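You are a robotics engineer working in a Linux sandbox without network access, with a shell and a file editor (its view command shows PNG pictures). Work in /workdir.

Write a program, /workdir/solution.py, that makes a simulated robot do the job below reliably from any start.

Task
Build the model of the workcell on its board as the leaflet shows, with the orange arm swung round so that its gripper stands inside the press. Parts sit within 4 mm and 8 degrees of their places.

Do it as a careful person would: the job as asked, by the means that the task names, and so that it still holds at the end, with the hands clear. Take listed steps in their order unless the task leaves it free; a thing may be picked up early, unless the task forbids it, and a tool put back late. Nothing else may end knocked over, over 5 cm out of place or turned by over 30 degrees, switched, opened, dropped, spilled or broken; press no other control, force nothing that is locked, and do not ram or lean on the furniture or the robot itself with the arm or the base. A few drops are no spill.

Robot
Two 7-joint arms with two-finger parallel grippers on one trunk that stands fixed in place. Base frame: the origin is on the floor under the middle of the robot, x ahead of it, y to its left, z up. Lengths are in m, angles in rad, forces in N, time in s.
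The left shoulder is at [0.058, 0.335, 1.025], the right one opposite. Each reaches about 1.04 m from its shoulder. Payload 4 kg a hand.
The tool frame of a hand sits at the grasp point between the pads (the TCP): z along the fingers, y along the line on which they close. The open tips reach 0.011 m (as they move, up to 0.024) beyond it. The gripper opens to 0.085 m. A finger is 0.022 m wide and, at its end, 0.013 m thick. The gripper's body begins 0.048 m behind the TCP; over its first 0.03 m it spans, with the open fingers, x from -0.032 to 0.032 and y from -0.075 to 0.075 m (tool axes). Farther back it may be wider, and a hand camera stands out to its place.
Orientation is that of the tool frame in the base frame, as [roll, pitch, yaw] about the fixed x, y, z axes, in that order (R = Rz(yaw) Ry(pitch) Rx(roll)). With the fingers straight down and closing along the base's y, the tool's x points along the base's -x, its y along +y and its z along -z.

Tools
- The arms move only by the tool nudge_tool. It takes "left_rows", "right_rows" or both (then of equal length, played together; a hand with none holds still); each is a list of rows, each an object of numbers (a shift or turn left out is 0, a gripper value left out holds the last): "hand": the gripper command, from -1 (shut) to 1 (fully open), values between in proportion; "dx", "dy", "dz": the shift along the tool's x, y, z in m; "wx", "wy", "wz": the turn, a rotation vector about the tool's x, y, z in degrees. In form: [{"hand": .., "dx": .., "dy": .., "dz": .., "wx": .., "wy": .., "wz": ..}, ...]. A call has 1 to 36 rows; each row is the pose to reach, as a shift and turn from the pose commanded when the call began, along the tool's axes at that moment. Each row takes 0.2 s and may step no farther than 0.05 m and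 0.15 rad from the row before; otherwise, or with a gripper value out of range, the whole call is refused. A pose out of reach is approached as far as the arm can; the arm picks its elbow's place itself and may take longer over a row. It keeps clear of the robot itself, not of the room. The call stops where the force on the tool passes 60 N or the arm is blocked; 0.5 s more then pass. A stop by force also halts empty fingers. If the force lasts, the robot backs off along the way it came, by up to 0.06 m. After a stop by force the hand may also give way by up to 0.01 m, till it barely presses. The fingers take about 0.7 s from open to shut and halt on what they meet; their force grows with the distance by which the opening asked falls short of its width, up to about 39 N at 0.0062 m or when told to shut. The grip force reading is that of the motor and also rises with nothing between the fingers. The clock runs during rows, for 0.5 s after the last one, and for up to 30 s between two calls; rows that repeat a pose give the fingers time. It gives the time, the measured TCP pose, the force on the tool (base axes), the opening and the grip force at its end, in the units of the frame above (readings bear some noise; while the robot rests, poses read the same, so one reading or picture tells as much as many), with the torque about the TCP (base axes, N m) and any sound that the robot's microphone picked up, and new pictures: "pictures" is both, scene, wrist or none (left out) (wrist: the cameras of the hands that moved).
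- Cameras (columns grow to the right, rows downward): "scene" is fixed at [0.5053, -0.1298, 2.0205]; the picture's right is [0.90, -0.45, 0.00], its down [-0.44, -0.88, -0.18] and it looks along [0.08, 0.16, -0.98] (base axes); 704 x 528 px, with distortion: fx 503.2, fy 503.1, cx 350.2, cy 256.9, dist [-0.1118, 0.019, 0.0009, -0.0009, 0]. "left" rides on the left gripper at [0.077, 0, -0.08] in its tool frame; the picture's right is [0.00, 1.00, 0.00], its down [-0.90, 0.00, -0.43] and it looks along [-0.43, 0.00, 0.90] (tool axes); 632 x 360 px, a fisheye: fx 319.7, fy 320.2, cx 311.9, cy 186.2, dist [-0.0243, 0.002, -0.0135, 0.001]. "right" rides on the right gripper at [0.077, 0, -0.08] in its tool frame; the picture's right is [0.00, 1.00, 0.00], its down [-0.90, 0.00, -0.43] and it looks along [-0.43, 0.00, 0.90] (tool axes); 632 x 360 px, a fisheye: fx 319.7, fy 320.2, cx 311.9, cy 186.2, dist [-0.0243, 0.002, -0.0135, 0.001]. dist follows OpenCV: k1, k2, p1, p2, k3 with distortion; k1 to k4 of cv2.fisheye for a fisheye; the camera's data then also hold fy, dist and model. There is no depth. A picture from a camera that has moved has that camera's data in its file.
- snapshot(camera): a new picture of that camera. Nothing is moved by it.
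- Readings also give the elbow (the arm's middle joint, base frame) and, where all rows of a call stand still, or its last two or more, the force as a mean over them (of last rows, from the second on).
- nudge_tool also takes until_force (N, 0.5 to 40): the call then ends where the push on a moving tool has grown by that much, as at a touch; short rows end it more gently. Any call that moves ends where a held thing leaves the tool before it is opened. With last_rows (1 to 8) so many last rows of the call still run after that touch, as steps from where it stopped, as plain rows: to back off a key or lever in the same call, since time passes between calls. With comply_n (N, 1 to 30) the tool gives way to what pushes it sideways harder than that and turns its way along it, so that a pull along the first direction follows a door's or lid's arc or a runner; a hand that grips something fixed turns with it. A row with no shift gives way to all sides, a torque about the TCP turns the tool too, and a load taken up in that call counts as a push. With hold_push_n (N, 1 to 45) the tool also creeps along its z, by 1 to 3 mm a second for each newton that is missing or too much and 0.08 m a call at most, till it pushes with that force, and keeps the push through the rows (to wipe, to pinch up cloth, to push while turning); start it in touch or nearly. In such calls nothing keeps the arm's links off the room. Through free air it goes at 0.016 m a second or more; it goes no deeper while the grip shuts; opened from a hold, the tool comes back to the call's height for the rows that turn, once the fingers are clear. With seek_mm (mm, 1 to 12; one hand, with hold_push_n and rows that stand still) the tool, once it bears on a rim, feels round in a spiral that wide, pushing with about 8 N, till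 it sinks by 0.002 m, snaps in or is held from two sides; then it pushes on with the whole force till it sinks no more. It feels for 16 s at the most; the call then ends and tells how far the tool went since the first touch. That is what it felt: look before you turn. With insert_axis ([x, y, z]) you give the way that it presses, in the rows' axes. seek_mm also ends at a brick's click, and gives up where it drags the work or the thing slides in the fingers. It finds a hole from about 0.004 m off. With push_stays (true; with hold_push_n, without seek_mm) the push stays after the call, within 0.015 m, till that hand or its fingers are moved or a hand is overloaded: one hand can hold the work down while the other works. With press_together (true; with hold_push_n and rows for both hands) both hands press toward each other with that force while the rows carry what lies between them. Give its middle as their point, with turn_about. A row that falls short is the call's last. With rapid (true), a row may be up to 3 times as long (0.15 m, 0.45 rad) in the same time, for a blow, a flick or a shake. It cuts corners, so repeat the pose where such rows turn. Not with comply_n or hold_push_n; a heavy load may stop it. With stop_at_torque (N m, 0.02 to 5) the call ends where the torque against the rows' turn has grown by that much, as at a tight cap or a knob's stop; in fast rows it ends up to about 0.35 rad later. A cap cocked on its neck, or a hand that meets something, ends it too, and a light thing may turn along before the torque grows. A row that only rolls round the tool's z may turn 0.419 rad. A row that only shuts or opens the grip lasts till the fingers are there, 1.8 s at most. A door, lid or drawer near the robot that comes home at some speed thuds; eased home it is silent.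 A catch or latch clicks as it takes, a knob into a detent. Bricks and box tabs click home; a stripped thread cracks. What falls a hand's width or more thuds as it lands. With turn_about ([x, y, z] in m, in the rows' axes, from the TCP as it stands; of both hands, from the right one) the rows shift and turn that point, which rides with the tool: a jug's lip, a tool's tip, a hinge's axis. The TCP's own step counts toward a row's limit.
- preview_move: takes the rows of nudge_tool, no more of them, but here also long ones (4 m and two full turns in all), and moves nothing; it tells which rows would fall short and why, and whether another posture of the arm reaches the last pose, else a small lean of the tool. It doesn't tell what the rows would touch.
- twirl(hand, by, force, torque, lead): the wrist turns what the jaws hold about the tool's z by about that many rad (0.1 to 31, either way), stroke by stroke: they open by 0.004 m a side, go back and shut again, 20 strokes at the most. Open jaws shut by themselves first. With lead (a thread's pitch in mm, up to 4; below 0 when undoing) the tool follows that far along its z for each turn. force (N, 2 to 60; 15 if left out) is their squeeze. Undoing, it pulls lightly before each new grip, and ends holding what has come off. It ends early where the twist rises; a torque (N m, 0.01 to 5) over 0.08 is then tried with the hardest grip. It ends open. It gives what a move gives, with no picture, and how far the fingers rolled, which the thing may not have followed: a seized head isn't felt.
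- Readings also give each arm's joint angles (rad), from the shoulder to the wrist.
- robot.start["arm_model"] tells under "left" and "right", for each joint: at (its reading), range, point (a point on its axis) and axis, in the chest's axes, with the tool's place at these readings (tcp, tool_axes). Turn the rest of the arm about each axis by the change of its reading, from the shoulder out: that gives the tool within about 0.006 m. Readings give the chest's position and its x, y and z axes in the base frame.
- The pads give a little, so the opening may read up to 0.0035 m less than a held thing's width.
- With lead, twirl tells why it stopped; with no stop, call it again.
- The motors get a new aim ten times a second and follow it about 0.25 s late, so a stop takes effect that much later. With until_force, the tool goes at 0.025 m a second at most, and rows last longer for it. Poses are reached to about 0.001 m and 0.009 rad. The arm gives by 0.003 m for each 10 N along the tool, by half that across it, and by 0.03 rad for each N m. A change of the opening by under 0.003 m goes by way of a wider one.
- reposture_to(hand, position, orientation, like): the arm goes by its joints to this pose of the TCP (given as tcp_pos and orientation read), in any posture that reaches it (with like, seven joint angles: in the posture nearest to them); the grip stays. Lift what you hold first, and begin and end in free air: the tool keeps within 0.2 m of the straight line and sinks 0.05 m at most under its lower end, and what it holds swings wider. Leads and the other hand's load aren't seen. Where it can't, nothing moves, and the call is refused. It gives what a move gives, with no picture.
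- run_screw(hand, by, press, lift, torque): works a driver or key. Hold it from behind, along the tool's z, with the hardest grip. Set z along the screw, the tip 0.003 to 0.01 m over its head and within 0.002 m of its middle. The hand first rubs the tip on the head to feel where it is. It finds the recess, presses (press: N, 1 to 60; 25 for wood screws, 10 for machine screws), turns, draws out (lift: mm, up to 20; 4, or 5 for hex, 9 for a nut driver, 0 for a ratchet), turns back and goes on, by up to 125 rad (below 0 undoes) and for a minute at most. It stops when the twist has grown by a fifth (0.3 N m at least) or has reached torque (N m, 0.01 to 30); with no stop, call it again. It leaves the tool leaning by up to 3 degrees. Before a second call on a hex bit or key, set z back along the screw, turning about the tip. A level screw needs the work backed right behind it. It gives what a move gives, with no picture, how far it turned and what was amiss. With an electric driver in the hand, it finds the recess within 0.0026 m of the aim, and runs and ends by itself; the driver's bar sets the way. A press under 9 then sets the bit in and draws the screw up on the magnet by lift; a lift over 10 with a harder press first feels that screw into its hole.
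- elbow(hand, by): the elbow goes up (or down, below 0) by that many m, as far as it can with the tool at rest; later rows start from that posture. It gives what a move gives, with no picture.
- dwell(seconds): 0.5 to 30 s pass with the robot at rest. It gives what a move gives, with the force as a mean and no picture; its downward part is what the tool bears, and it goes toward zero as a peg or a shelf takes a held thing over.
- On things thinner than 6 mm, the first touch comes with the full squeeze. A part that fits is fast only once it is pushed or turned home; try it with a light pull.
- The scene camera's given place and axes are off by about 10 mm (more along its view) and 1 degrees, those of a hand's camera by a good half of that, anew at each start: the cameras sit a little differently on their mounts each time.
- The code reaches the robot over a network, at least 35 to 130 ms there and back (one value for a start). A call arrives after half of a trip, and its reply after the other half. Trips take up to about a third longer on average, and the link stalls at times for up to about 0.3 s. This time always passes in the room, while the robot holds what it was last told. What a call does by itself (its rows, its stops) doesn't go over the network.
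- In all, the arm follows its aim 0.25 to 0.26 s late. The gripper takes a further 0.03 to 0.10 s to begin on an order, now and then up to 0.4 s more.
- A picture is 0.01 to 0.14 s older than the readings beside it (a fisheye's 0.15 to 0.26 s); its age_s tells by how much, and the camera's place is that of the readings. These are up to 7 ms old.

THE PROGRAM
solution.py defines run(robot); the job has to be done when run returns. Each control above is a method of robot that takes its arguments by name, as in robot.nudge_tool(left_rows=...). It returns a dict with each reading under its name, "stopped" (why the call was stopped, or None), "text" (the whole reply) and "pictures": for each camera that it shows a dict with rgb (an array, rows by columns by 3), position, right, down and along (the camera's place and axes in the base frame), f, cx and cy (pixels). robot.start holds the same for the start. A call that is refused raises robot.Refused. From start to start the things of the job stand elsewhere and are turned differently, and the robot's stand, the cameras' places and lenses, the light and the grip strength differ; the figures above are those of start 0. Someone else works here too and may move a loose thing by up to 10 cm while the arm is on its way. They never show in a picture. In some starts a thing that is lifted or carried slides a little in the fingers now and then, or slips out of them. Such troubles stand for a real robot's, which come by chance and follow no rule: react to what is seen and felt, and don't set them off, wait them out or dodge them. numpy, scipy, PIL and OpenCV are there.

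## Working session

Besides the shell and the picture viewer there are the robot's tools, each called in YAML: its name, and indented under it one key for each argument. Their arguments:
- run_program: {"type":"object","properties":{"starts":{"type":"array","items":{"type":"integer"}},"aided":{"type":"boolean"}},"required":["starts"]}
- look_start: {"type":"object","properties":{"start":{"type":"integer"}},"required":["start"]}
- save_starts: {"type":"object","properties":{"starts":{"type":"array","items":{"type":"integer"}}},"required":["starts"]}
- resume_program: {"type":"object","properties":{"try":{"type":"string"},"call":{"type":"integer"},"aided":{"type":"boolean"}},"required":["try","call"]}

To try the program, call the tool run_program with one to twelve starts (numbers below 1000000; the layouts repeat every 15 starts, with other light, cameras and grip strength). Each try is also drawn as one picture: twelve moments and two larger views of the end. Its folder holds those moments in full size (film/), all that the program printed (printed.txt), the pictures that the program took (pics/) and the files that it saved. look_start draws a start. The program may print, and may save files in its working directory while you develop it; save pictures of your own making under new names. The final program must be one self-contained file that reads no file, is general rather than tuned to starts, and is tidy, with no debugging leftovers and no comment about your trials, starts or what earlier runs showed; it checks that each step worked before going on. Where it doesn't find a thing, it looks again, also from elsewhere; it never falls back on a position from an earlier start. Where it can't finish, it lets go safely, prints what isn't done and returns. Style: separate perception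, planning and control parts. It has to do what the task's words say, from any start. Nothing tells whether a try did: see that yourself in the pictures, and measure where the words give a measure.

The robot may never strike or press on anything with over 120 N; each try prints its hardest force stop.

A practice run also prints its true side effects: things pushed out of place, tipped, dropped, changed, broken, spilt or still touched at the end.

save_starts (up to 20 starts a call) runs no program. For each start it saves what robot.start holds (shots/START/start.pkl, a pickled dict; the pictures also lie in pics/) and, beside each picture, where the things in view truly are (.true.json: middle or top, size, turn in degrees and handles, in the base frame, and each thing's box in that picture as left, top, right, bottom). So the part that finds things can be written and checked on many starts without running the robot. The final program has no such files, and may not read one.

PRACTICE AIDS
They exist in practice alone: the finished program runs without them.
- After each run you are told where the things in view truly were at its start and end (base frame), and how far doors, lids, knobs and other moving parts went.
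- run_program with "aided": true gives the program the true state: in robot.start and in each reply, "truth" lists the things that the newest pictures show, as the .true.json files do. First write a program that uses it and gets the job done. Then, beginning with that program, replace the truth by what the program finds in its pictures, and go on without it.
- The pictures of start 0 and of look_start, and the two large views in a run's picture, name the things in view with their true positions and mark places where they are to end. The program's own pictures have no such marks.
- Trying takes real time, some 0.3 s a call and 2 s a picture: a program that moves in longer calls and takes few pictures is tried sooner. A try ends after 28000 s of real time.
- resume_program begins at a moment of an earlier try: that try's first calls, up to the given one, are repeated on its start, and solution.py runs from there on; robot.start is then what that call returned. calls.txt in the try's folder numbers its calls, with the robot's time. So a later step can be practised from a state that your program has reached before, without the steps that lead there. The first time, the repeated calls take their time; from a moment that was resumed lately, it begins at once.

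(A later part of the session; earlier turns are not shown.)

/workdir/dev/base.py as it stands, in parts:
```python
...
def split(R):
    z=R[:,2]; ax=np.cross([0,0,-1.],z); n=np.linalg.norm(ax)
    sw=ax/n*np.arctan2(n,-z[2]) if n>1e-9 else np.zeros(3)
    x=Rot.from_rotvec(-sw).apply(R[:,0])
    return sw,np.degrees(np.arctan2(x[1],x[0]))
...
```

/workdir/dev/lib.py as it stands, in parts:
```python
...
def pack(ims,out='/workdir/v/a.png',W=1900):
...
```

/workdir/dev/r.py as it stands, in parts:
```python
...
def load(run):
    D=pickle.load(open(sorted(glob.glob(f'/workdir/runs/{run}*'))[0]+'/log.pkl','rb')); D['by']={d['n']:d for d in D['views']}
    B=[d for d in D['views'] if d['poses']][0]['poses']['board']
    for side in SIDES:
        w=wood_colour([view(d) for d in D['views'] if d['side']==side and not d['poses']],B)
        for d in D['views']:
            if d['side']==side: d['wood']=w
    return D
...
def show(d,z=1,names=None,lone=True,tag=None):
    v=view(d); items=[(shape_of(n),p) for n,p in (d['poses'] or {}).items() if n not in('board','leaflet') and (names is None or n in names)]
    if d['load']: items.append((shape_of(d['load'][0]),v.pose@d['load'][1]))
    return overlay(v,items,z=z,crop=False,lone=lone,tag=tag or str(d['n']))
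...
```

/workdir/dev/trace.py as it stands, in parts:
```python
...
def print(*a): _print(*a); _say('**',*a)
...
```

View /workdir/v/a.png

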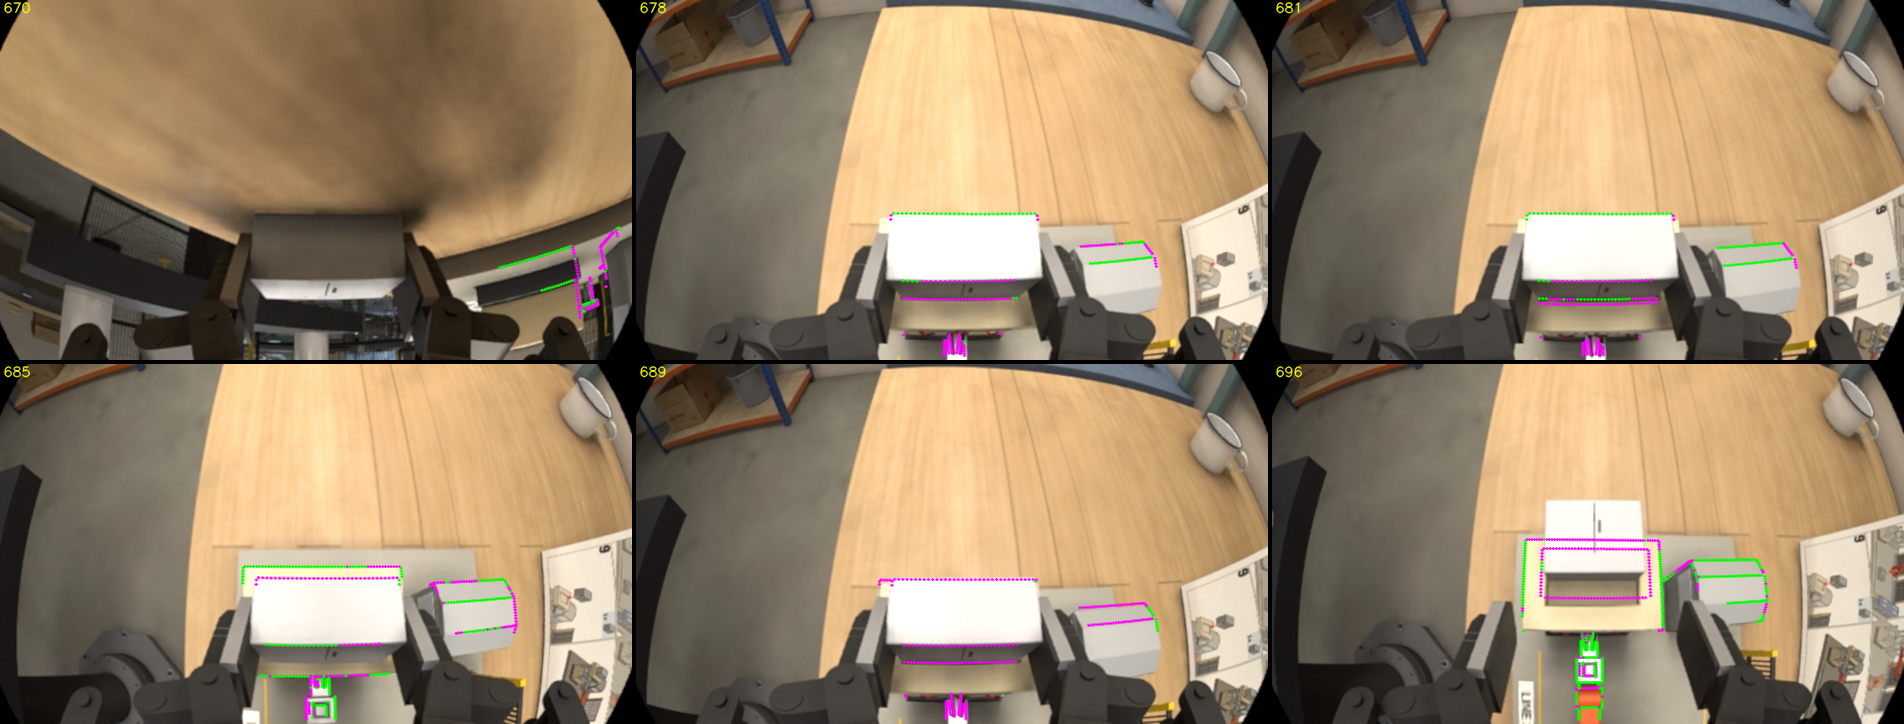

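```bash
cd /workdir && for s in 47 48 49 50; do echo "== $s"; grep 'MESSED\|\*\*\|PLAN\|plan none\|find ' runs/022_start$s/trace.txt | sed -e 's/PLAN //; s/ final / /; s/ r[0-9]*>[0-9]*//g' | cut -c1-175 | awk 'NR<=200' | grep -v '^$' > /tmp/t$s.txt; wc -l /tmp/t$s.txt; done; cat /tmp/t48.txt; echo; sed -n 1,200p /tmp/t50.txt | tail -22
```

```text
== 47
55 /tmp/t47.txt
== 48
18 /tmp/t48.txt
== 49
66 /tmp/t49.txt
== 50
26 /tmp/t50.txt
[ 53 116.3] MESSED conveyor 64
[ 61 126.3] find conveyor True [ 624.58 -409.72  740.42] [0. 0. 1.] -93.79017904273651 ERR [ 0.58 -1.72  0.07] tilt 0.0/0
[ 61 126.3] conveyor right c0.0 w42 s[ 0.  0. 44.] tw0 lean-0>-0 h-4>-0 True
[101 197.0] MESSED press 73
[110 207.3] find press True [835.67 365.21 768.05] [-0.36  0.93 -0.03] -68.77404827851227 ERR [ 0.78 -0.42  0.05] tilt 91.9/92
[110 207.3] plan none
[110 207.3] ** press: no way to grip it was found
[116 217.7] find press True [837.96 364.7  768.05] [-0.4   0.92 -0.03] -66.63401114403365 ERR [ 0.98 -1.79  0.05] tilt 91.9/92
[116 217.7] plan none
[116 217.7] ** press: no way to grip it was found
[122 228.9] find press True [838.23 365.86 768.05] [-0.39  0.92 -0.03] -67.03614350635893 ERR [ 1.63 -0.46  0.05] tilt 91.9/92
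[122 228.9] plan none
[122 228.9] ** press: no way to grip it was found
[128 240.5] find press True [839.19 365.55 769.04] [-0.39  0.92 -0.06] -71.1652653839492 ERR [ 2.74 -0.82 -0.88] tilt 93.7/92
[128 240.5] plan none
[128 240.5] ** press: no way to grip it was found
[128 240.5] ** Stopped: the press could not be fitted
[129 251.5] ** Not fitted: press, vat, right fence, left fence, pedestal, arm, forearm, gripper, crown, cabinet

[104 197.2] find press True [823.79 362.01 739.95] [ 0. -0.  1.] -53.668382725388966 ERR [0.79 0.01 0.45] tilt 0.0/0
[104 197.2] press left c2.7 w48 s[  0. -31. 100.] tw0 lean10>10 h36>-0 True
[137 256.6] MESSED vat 67
[145 268.3] find vat True [796.21 442.13 764.85] [-0.55  0.84  0.  ] -56.64754462135803 ERR [ 0.27  1.06 -0.15] tilt 90.0/90
[145 268.3] vat left c9.1 w60 s[ 0.  0. 72.] tw0 lean55>-35 h-57>-90 False
[158 291.6] ** vat SLID [ 0.16 -0.88  0.96 -0.21 -0.03  0.05]
[164 299.1] vat left c0.0 w50 s[ 0.  0. 72.] tw0 lean5>5 h-0>-0 True
[199 360.4] MESSED right fence 66
[207 370.2] find right fence True [ 730.93 -188.33  758.56] [ 0.43  0.9  -0.07] -23.7025343638881 ERR [ 0.52  0.4  -2.08] tilt 94.2/94
[207 370.2] right fence right c16.2 w16 s[ 0. -7.  8.] tw0 lean5>-31 h-26>-52 False => left c0 w4 s[ 0.  0. 88.] tw0.0 lean57>45 h-12>-90 final True
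[211 379.6] ** right fence: it does not show where it was
[218 387.9] find right fence True [ 730.91 -188.79  760.96] [ 0.43  0.9  -0.08] -20.992693422402752 ERR [ 0.5  -0.09  0.  ] tilt 94.6/94
[218 387.9] right fence right c16.6 w16 s[-20.  -7.   8.] tw0 lean11>-42 h-25>-28 False => left c0 w4 s[ 0.  0. 88.] tw0.0 lean-37>45 h24>-90 final True
[226 403.4] ** right fence: the grip missed
[233 410.6] find right fence True [ 729.55 -196.03  759.6 ] [ 0.33  0.94 -0.06] -15.706723590412004 ERR [-0.16 -0.08 -0.53] tilt 93.6/93
[233 410.6] right fence right c17.1 w16 s[ 0. -7.  8.] tw0 lean22>-37 h-18>-31 False => left c0 w4 s[ 0.  0. 88.] tw0.0 lean-37>45 h24>-90 final True
[241 424.4] ** right fence: the grip missed
[248 431.9] find right fence True [ 722.68 -214.14  760.34] [ 0.33  0.93 -0.14] -15.93916042250599 ERR [ 0.16  0.37 -1.44] tilt 97.8/97
[248 431.9] right fence right c19.3 w16 s[ 0. -7.  8.] tw0 lean8>-31 h-19>-52 False => left c0 w4 s[ 0.  0. 88.] tw0.0 lean57>45 h-12>-90 final True
[256 447.4] ** right fence: the grip missed
[256 447.4] ** Stopped: the right fence could not be fitted
[258 451.6] ** Not fitted: right fence, left fence, pedestal, arm, forearm, gripper, crown, cabinet
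```

```bash
cd /workdir && cat /tmp/t49.txt | cut -c1-150
```

```text
[ 47 105.9] ** conveyor: the fingers met something
[ 54 112.0] find conveyor True [ 860.14 -357.75  739.23] [0. 0. 1.] -69.4458046769135 ERR [ 0.14 -1.75 -1.12] tilt 0.0/0
[ 54 112.0] conveyor right c0.6 w42 s[ 0.  0. 44.] tw0 lean20>20 h21>-0 True
[ 85 167.0] ** press: stopped in row 3 (left hand): the held thing left the tool; the commanded pose is now the measured one
[116 204.5] find press True [729.38 359.83 739.23] [0. 0. 1.] -106.29528180272752 ERR [-0.62  0.83 -0.27] tilt 0.0/0
[116 204.5] press left c0.2 w43 s[ 0.   0.  63.5] tw0 lean-0>-0 h-16>-0 True
[150 272.7] MESSED vat 67
[158 284.3] find vat True [782.16 554.26 764.13] [-0.42  0.91 -0.  ] -64.99843708543558 ERR [ 1.45  0.67 -0.87] tilt 90.0/90
[158 284.3] vat left c11.3 w60 s[ 0.  0. 72.] tw20 lean60>-30 h-45>-90 False
[171 310.3] ** vat SLID [0.38 0.7  0.31 0.15 0.3  0.1 ]
[174 315.2] vat left c0.0 w50 s[ 0.  0. 72.] tw0 lean-0>-0 h-0>-0 True
[178 320.5] ** vat: it does not show where it was
[185 328.2] find vat True [708.64 538.84 739.23] [-0.  0.  1.] -90.520831879957 ERR [ 0.64 -0.16 -0.77] tilt 0.0/0
[185 328.2] vat left c0.1 w50 s[ 0.  0. 72.] tw0 lean10>10 h-1>-0 True
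[224 395.2] MESSED right fence 84
[232 404.7] find right fence True [ 805.25 -220.35  751.68] [-0.04  1.   -0.05] -171.624168064104 ERR [ 0.32 -0.65 -0.79] tilt 92.8/93
[232 404.7] right fence right c16.9 w16 s[-20.   7.   8.] tw0 lean14>40 h3>47 False => left c0 w4 s[ 0.  0. 88.] tw0.0 lean66>45 h-171>-90 final True
[294 500.3] MESSED left fence 66
[302 510.1] find left fence True [820.42 442.16 751.23] [-0.67  0.74  0.08] -130.8008941971729 ERR [ 0.28  1.11 -0.78] tilt 85.4/86
[302 510.1] left fence left c23.4 w16 s[20.  7.  8.] tw0 lean-13>28 h-139>-23 False => right c0 w4 s[ 0.  0. 88.] tw0.0 lean-51>40 h-143>90 final Fals
[315 538.8] ** left fence SLID [ 0.66 -0.31 -0.78 -0.37 -1.77  0.45]
[339 585.1] left fence left c1.6 w4 s[-15.   0.  88.] tw0 lean30>30 h-90>-90 True
[382 654.5] MESSED pedestal 64
[391 668.6] find pedestal True [ 601.12 -122.49  739.23] [0. 0. 1.] -57.825271815893096 ERR [ 1.12  0.51 -0.52] tilt 0.0/0
[391 668.6] pedestal right c1.6 w44 s[ 0.   0.  16.5] tw0 lean20>20 h122>90 True
[426 719.8] MESSED arm 62
[434 731.0] find arm True [ 600.73 -226.93  758.41] [-0.48  0.87  0.12] -71.7531638408797 ERR [ 0.18  0.05 -0.52] tilt 83.3/82
[434 731.0] arm right c4.0 w18 s[-11.   0.  50.] tw0 lean-35>50 h114>90 True
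[468 790.2] MESSED forearm 71
[475 798.6] find forearm True [ 748.56 -252.79  749.24] [-0.51 -0.86 -0.01] -29.656449154890595 ERR [ 0.46 -1.15 -1.4 ] tilt 90.8/90
[475 798.6] forearm right c17.2 w14 s[-48.    0.    6.8] tw0 lean16>-61 h-31>-171 False => left c0 w19 s[0. 0. 9.] tw0.0 lean30>0 h-13>90 final True
[488 833.5] ** forearm SLID [-3.32 -1.17  0.1  -0.27  0.82  1.49]
[518 876.0] ** forearm: it does not show in its place
[532 900.5] forearm left c0.1 w19 s[0. 0. 9.] tw0 lean5>-0 h-90>-90 True
[567 962.0] MESSED gripper 67
[575 971.4] find gripper True [ 702.7  -217.52  752.01] [-0.01 -0.03 -1.  ] 73.5818811446636 ERR [ 0.29 -1.   -0.37] tilt 178.1/177
[575 971.4] gripper right c20.0 w35 s[-55.    0.    4.5] tw0 lean-3>76 h-106>90 False => left c0 w18 s[0. 0. 8.] tw0.0 lean-45>52 h78>90 final True
[585 1001.8] ** gripper: stopped in row 3 (right hand): the held thing left the tool; the commanded pose is now the measured one
[592 1011.3] find gripper True [ 709.91 -221.35  752.01] [ 0.01 -0.03 -1.  ] 99.22993947571717 ERR [ 0.48  0.11 -0.37] tilt 178.1/177
[605 1037.4] gripper right c20.3 w35 s[-55.    0.    4.5] tw0 lean-13>69 h-81>86 False => left c0 w18 s[0. 0. 8.] tw0.0 lean-43>52 h100>90 final True
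[656 1146.2] ** reposture left
[678 1187.9] MESSED crown 88
[686 1196.7] find crown True [685.01 448.04 779.18] [ 0.84 -0.55  0.  ] -123.11020479368742 ERR [ 1.22 -0.31 -0.82] tilt 90.0/90
[686 1196.7] crown left c19.6 w54 s[  0. -20.  11.] tw0 lean45>63 h-33>-85 False => right c0 w54 s[ 0. 20. 11.] tw0.0 lean-34>40 h-93>-0 final True
[729 1279.0] ** crown SLID [ 0.14  0.06 -0.19 -0.04  0.83  0.14]
[775 1415.1] ** crown: it does not go in
[775 1415.1] crown right c2.1 w54 s[ 0.  0. 11.] tw0 lean30>30 h60>-0 True
[841 1572.8] ** crown: it does not go in
[841 1572.8] crown right c3.0 w54 s[ 0.  0. 11.] tw0 lean50>50 h60>-0 True
[844 1575.3] ** crown: it does not show where it was
[851 1583.6] find crown True [ 839.03 -176.19  758.83] [-0. -0. -1.] -159.97113629869762 ERR [ 0.03  0.81 -0.97] tilt 180.0/180
[851 1583.6] crown right c22.9 w54 s[  0. -20.  11.] tw0 lean20>-72 h60>-63 False => left c0 w54 s[ 0. 20. 11.] tw0.0 lean-72>30 h60>-0 final True
[883 1644.3] ** crown SLID [-1.37 -0.13  1.35  0.09  3.49  0.28]
[904 1676.4] MESSED cabinet 59
[912 1686.6] find cabinet True [596.97 398.49 751.03] [ 0.05  1.   -0.  ] -92.69340906825799 ERR [-0.1   0.22 -0.97] tilt 90.0/90
[912 1686.6] cabinet left c5.8 w52 s[ 4.  0. 26.] tw0 lean-35>55 h87>90 True
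[927 1710.7] ** cabinet SLID [-0.07  9.11 -1.98 12.62 -0.03 -0.11]
[937 1727.3] ** cabinet: it does not show in its place
[951 1752.2] cabinet left c0.4 w24 s[ 0.  0. 26.] tw0 lean-3>0 h-0>-0 True
[956 1763.8] ** cabinet: it does not show where it was
[969 1784.2] cabinet left c0.6 w24 s[ 0.  0. 26.] tw0 lean12>10 h0>-0 True
[974 1797.2] ** cabinet: it does not show where it was
[987 1818.0] cabinet left c1.6 w52 s[ 0.  0. 26.] tw0 lean-7>10 h89>90 True
[991 1829.8] ** cabinet: it does not show where it was
[991 1829.8] ** Stopped: the cabinet could not be fitted
[992 1833.0] ** Not fitted: cabinet
```

```bash
cd /workdir/dev && grep -A32 'MESSED right fence' ../runs/022_start50/trace.txt | cut -c1-200 | tail -28; python - <<'E'
from r import *
D=load('022_start50'); ns=[n for n in D['by'] if 200<n<245]; print(ns)
pack([show(D['by'][n],z=1) for n in ns[1:2]+ns[4:5]+ns[7:8]+ns[10:13]],W=1910)
E
```

```text
[199 360.4] MESSED right fence 66
[207 370.2] find right fence True [ 730.93 -188.33  758.56] [ 0.43  0.9  -0.07] -23.7025343638881 ERR [ 0.52  0.4  -2.08] tilt 94.2/94
[207 370.2] PLAN right fence right c16.2 w16 s[ 0. -7.  8.] tw0 lean5>-31 h-26>-52 r699>531 final False => left c0 w4 s[ 0.  0. 88.] tw0.0 lean57>45 h-12>-90 r681>725 final True
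[211 379.6]   fit refit _take fence 0.43/390 [-0.49 -2.34 -0.58 -0.1   0.06  0.16]
[211 379.6] ** right fence: it does not show where it was
[218 387.9] find right fence True [ 730.91 -188.79  760.96] [ 0.43  0.9  -0.08] -20.992693422402752 ERR [ 0.5  -0.09  0.  ] tilt 94.6/94
[218 387.9] PLAN right fence right c16.6 w16 s[-20.  -7.   8.] tw0 lean11>-42 h-25>-28 r656>653 final False => left c0 w4 s[ 0.  0. 88.] tw0.0 lean-37>45 h24>-90 r677>725 final True
[222 396.4]   fit refit _take fence 0.63/443 [ 0.44 -0.36  0.06 -0.02  0.08  0.18]
[223 399.1]   call {'until_force': 7} [ 714.9 -170.   793.3] F [-1.1, -0.2, 1.0] M [-0.02, 0.0, -0.01] gap 0.0375 
[226 403.4] ** right fence: the grip missed
[233 410.6] find right fence True [ 729.55 -196.03  759.6 ] [ 0.33  0.94 -0.06] -15.706723590412004 ERR [-0.16 -0.08 -0.53] tilt 93.6/93
[233 410.6] PLAN right fence right c17.1 w16 s[ 0. -7.  8.] tw0 lean22>-37 h-18>-31 r602>605 final False => left c0 w4 s[ 0.  0. 88.] tw0.0 lean-37>45 h24>-90 r630>725 final True
[237 418.0]   fit refit _take fence 0.50/389 [ 0.56 -0.46 -0.56 -0.1   0.07 -0.12]
[238 420.6]   call {'until_force': 7} [ 723.7 -182.6  790.1] F [1.0, -0.3, -0.3] M [0.01, -0.02, -0.01] gap 0.0383 
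[241 424.4] ** right fence: the grip missed
[248 431.9] find right fence True [ 722.68 -214.14  760.34] [ 0.33  0.93 -0.14] -15.93916042250599 ERR [ 0.16  0.37 -1.44] tilt 97.8/97
[248 431.9] PLAN right fence right c19.3 w16 s[ 0. -7.  8.] tw0 lean8>-31 h-19>-52 r700>531 final False => left c0 w4 s[ 0.  0. 88.] tw0.0 lean57>45 h-12>-90 r681>725 final True
[252 440.3]   fit refit _take fence 0.52/389 [ 0.63 -0.68  0.57  0.24 -0.01  0.12]
[253 442.9]   call {'until_force': 7} [ 727.6 -202.8  789.1] F [0.2, -0.1, 0.5] M [0.01, 0.01, 0.01] gap 0.0384 
[256 447.4] ** right fence: the grip missed
[256 447.4] ** Stopped: the right fence could not be fitted
[258 451.6] ** Not fitted: right fence, left fence, pedestal, arm, forearm, gripper, crown, cabinet
[204, 207, 211, 215, 218, 222, 230, 233, 237]
```

View /workdir/v/a.png

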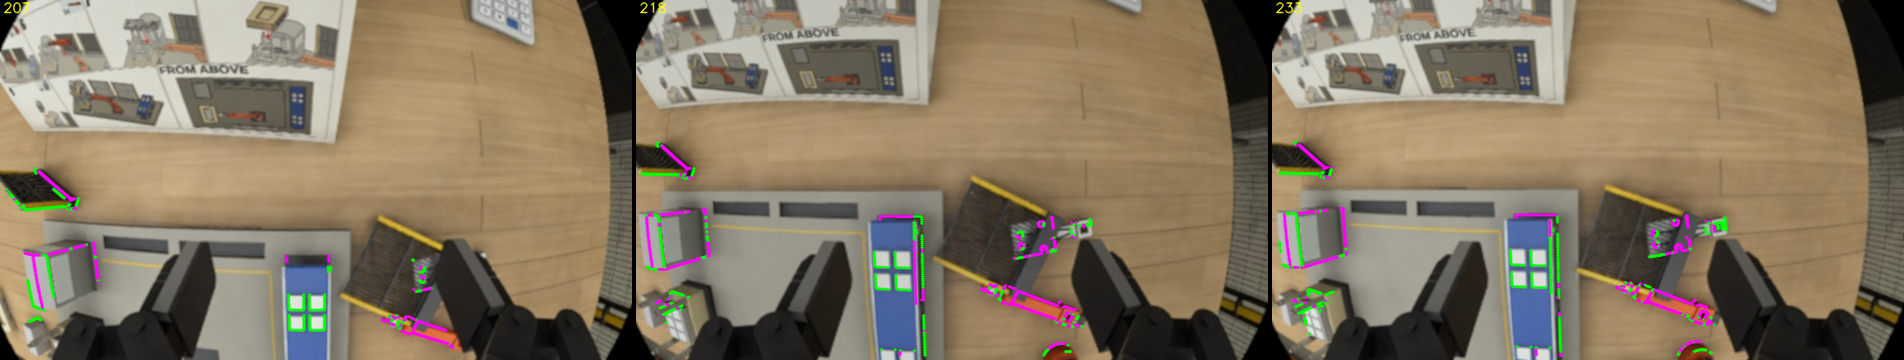

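```bash
cd /workdir && for f in runs/*/trace.txt; do grep -H 'call.*left the tool' $f | sed -e 's/runs\///; s/\/trace.txt//; s/ F \[.*gap/ gap/; s/: the held.*//' | cut -c1-150; done; echo; for f in runs/0{18,19,20,21,22}*/trace.txt; do grep -H 'SLID' $f | sed -e 's/runs\///; s/\/trace.txt//' | cut -c1-120; done | tail -30; ls runs | wc -l
```

```text
018_start33:[148 249.6]   call {} [ 771.2 -265.2  881.8] gap 0.0 stopped in row 7 (right hand)
020_start37:[580 849.0]   call {} [609.2 -82.  919. ] gap 0.0 heard: thud | stopped in row 3 (left hand)
020_start38:[124 204.7]   call {} [646.1  49.1 890.9] gap 0.0 heard: thud | stopped in row 13 (right hand)
021_start41:[177 292.3]   call {} [793.4 189.8 963.9] gap 0.0 heard: thud | stopped in row 10 (left hand)
021_start41:[272 457.0]   call {} [600.8 -64.4 868.4] gap 0.0 stopped in row 8 (left hand)
021_start41:[420 693.5]   call {} [ 686.1 -220.   885. ] gap 0.0001 stopped in row 7 (right hand)
021_start43:[402 676.4]   call {} [593.6 448.8 910.7] gap 0.0 stopped in row 6 (left hand)
022_start49:[ 85 167.0]   call {} [695.4 343.3 886.4] gap 0.0 stopped in row 3 (left hand)
022_start49:[584 1000.6]   call {} [ 712.9 -181.9  800.7] gap 0.0002 stopped in row 3 (right hand)

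020_start37:[ 91 168.9] ** pedestal SLID [-0.04 -0.34 -5.08 -0.38 -0.05  0.  ]
020_start38:[171 279.4] ** forearm SLID [ 0.02  0.58 -0.68  1.15  0.02  0.05]
021_start41:[126 217.5] ** vat SLID [ 0.91 -0.17 -0.29 -0.09 -0.56  0.02]
021_start41:[270 453.1] ** pedestal SLID [ -0.41   0.14 -15.1   -5.33  -0.16   0.03]
021_start41:[308 515.3] ** pedestal SLID [ -0.09 -10.47 -10.61 -22.92   0.07   0.09]
021_start43:[ 91 168.1] ** press SLID [-0.66  0.04 -3.9   0.05 -0.34  0.08]
021_start43:[443 796.3] ** crown SLID [ 1.56  0.06 -2.37 -0.1   0.7  -0.05]
021_start45:[358 517.7] ** gripper SLID [ 0.04 -0.36 -0.78 -1.69  0.02 -0.22]
022_start47:[497 889.4] ** forearm SLID [ 1.14 -0.36 -0.07 -0.98 -1.97 -2.3 ]
022_start47:[681 1203.5] ** cabinet SLID [ 0.02  9.91 -3.86 12.74 -0.03  0.15]
022_start47:[685 1212.0] ** cabinet SLID [ -0.15  -8.73   3.3  -12.44   0.13  -0.19]
022_start47:[689 1220.2] ** cabinet SLID [ 0.05  9.3  -1.49 12.49 -0.01  0.1 ]
022_start49:[171 310.3] ** vat SLID [0.38 0.7  0.31 0.15 0.3  0.1 ]
022_start49:[315 538.8] ** left fence SLID [ 0.66 -0.31 -0.78 -0.37 -1.77  0.45]
022_start49:[488 833.5] ** forearm SLID [-3.32 -1.17  0.1  -0.27  0.82  1.49]
022_start49:[729 1279.0] ** crown SLID [ 0.14  0.06 -0.19 -0.04  0.83  0.14]
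022_start49:[883 1644.3] ** crown SLID [-1.37 -0.13  1.35  0.09  3.49  0.28]
022_start49:[927 1710.7] ** cabinet SLID [-0.07  9.11 -1.98 12.62 -0.03 -0.11]
022_start50:[158 291.6] ** vat SLID [ 0.16 -0.88  0.96 -0.21 -0.03  0.05]
55
```

```bash
cd /workdir/dev && cat > y1.py <<'E'
import pickle,glob,sys,numpy as np
np.set_printoptions(suppress=True,precision=3)
for f in sorted(glob.glob('/workdir/runs/*/log.pkl')):
    if sys.argv[1:] and f.split('/')[3][:3]<sys.argv[1]: continue
    try: D=pickle.load(open(f,'rb'))
    except Exception as e: continue
    V=D['views'] if isinstance(D,dict) else D
    last={}; touched=set(); out=[]
    for d in V:
        if not isinstance(d,dict): break
        if d.get('load'): touched.add(d['load'][0].split()[-1])
        for t in d.get('truth') or ():
            k=t['name']+('L' if 'fence' in t['name'] and t['centre'][1]>0.1 else ''); c=np.array(t['centre'])
            w=t['name'].split()[-1]
            if k in last and np.linalg.norm(c-last[k])>0.012 and w not in touched and c[2]-last[k][2]<0.004 and d['gap']>0.02: out.append((d['n'],k,(c-last[k])*1e3//1,t['tilt']))
            last[k]=c
    print(f.split('/')[3],len(V),[f"{n} {k} {v} {ti}" for n,k,v,ti in out][:5])
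E
python y1.py 012 | cut -c1-230
```

```text
012_start11 54 []
012_start12 88 []
012_start14 94 []
013_start19 97 []
013_start2 106 []
013_start26 64 []
013_start31 83 []
013_start9 42 ['119 model fence [-79.  36. -46.] 93']
018_start19 50 ['115 orange model forearm [-54. -70.   0.] 0']
018_start2 55 []
018_start33 49 []
018_start35 58 []
019_start2 75 ['68 model pedestal [-45. -47.   0.] 0']
019_start35 72 []
020_start2 100 []
020_start36 89 []
020_start37 275 ['71 model pedestal [-36.  37.   0.] 0']
020_start38 305 []
021_start40 87 []
021_start41 115 []
021_start42 99 []
021_start43 156 []
021_start44 89 []
021_start45 150 []
021_start46 88 []
022_start47 192 ['45 orange model arm [ 61. -25.   0.] 0', '58 model conveyor [13.  7.  0.] 0', '99 model press [ 32.  23. -35.] 92', '99 model vat [ 5. 15.  0.] 0', '212 model fence [-62.  11. -34.] 89']
022_start48 32 ['58 model conveyor [-27. -61.   0.] 0', '107 model press [ 83.  33. -35.] 92', '107 model fenceL [ 89.  48. -46.] 93']
022_start49 224 ['51 model conveyor [ 83. -26.   0.] 0', '155 model vat [ 55.  57. -25.] 90', '166 model vat [13. -5.  0.] 90', '229 model fence [-50.   2. -41.] 93', '388 model pedestal [41. 22.  0.] 0']
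022_start50 57 ['58 model conveyor [  9. -34.   0.] 0', '101 model press [86.  5.  0.] 0', '142 model vat [ 19.  21. -25.] 90', '204 model fence [-83.   7. -34.] 94', '245 model fence [ -8. -20.  -3.] 97']
```

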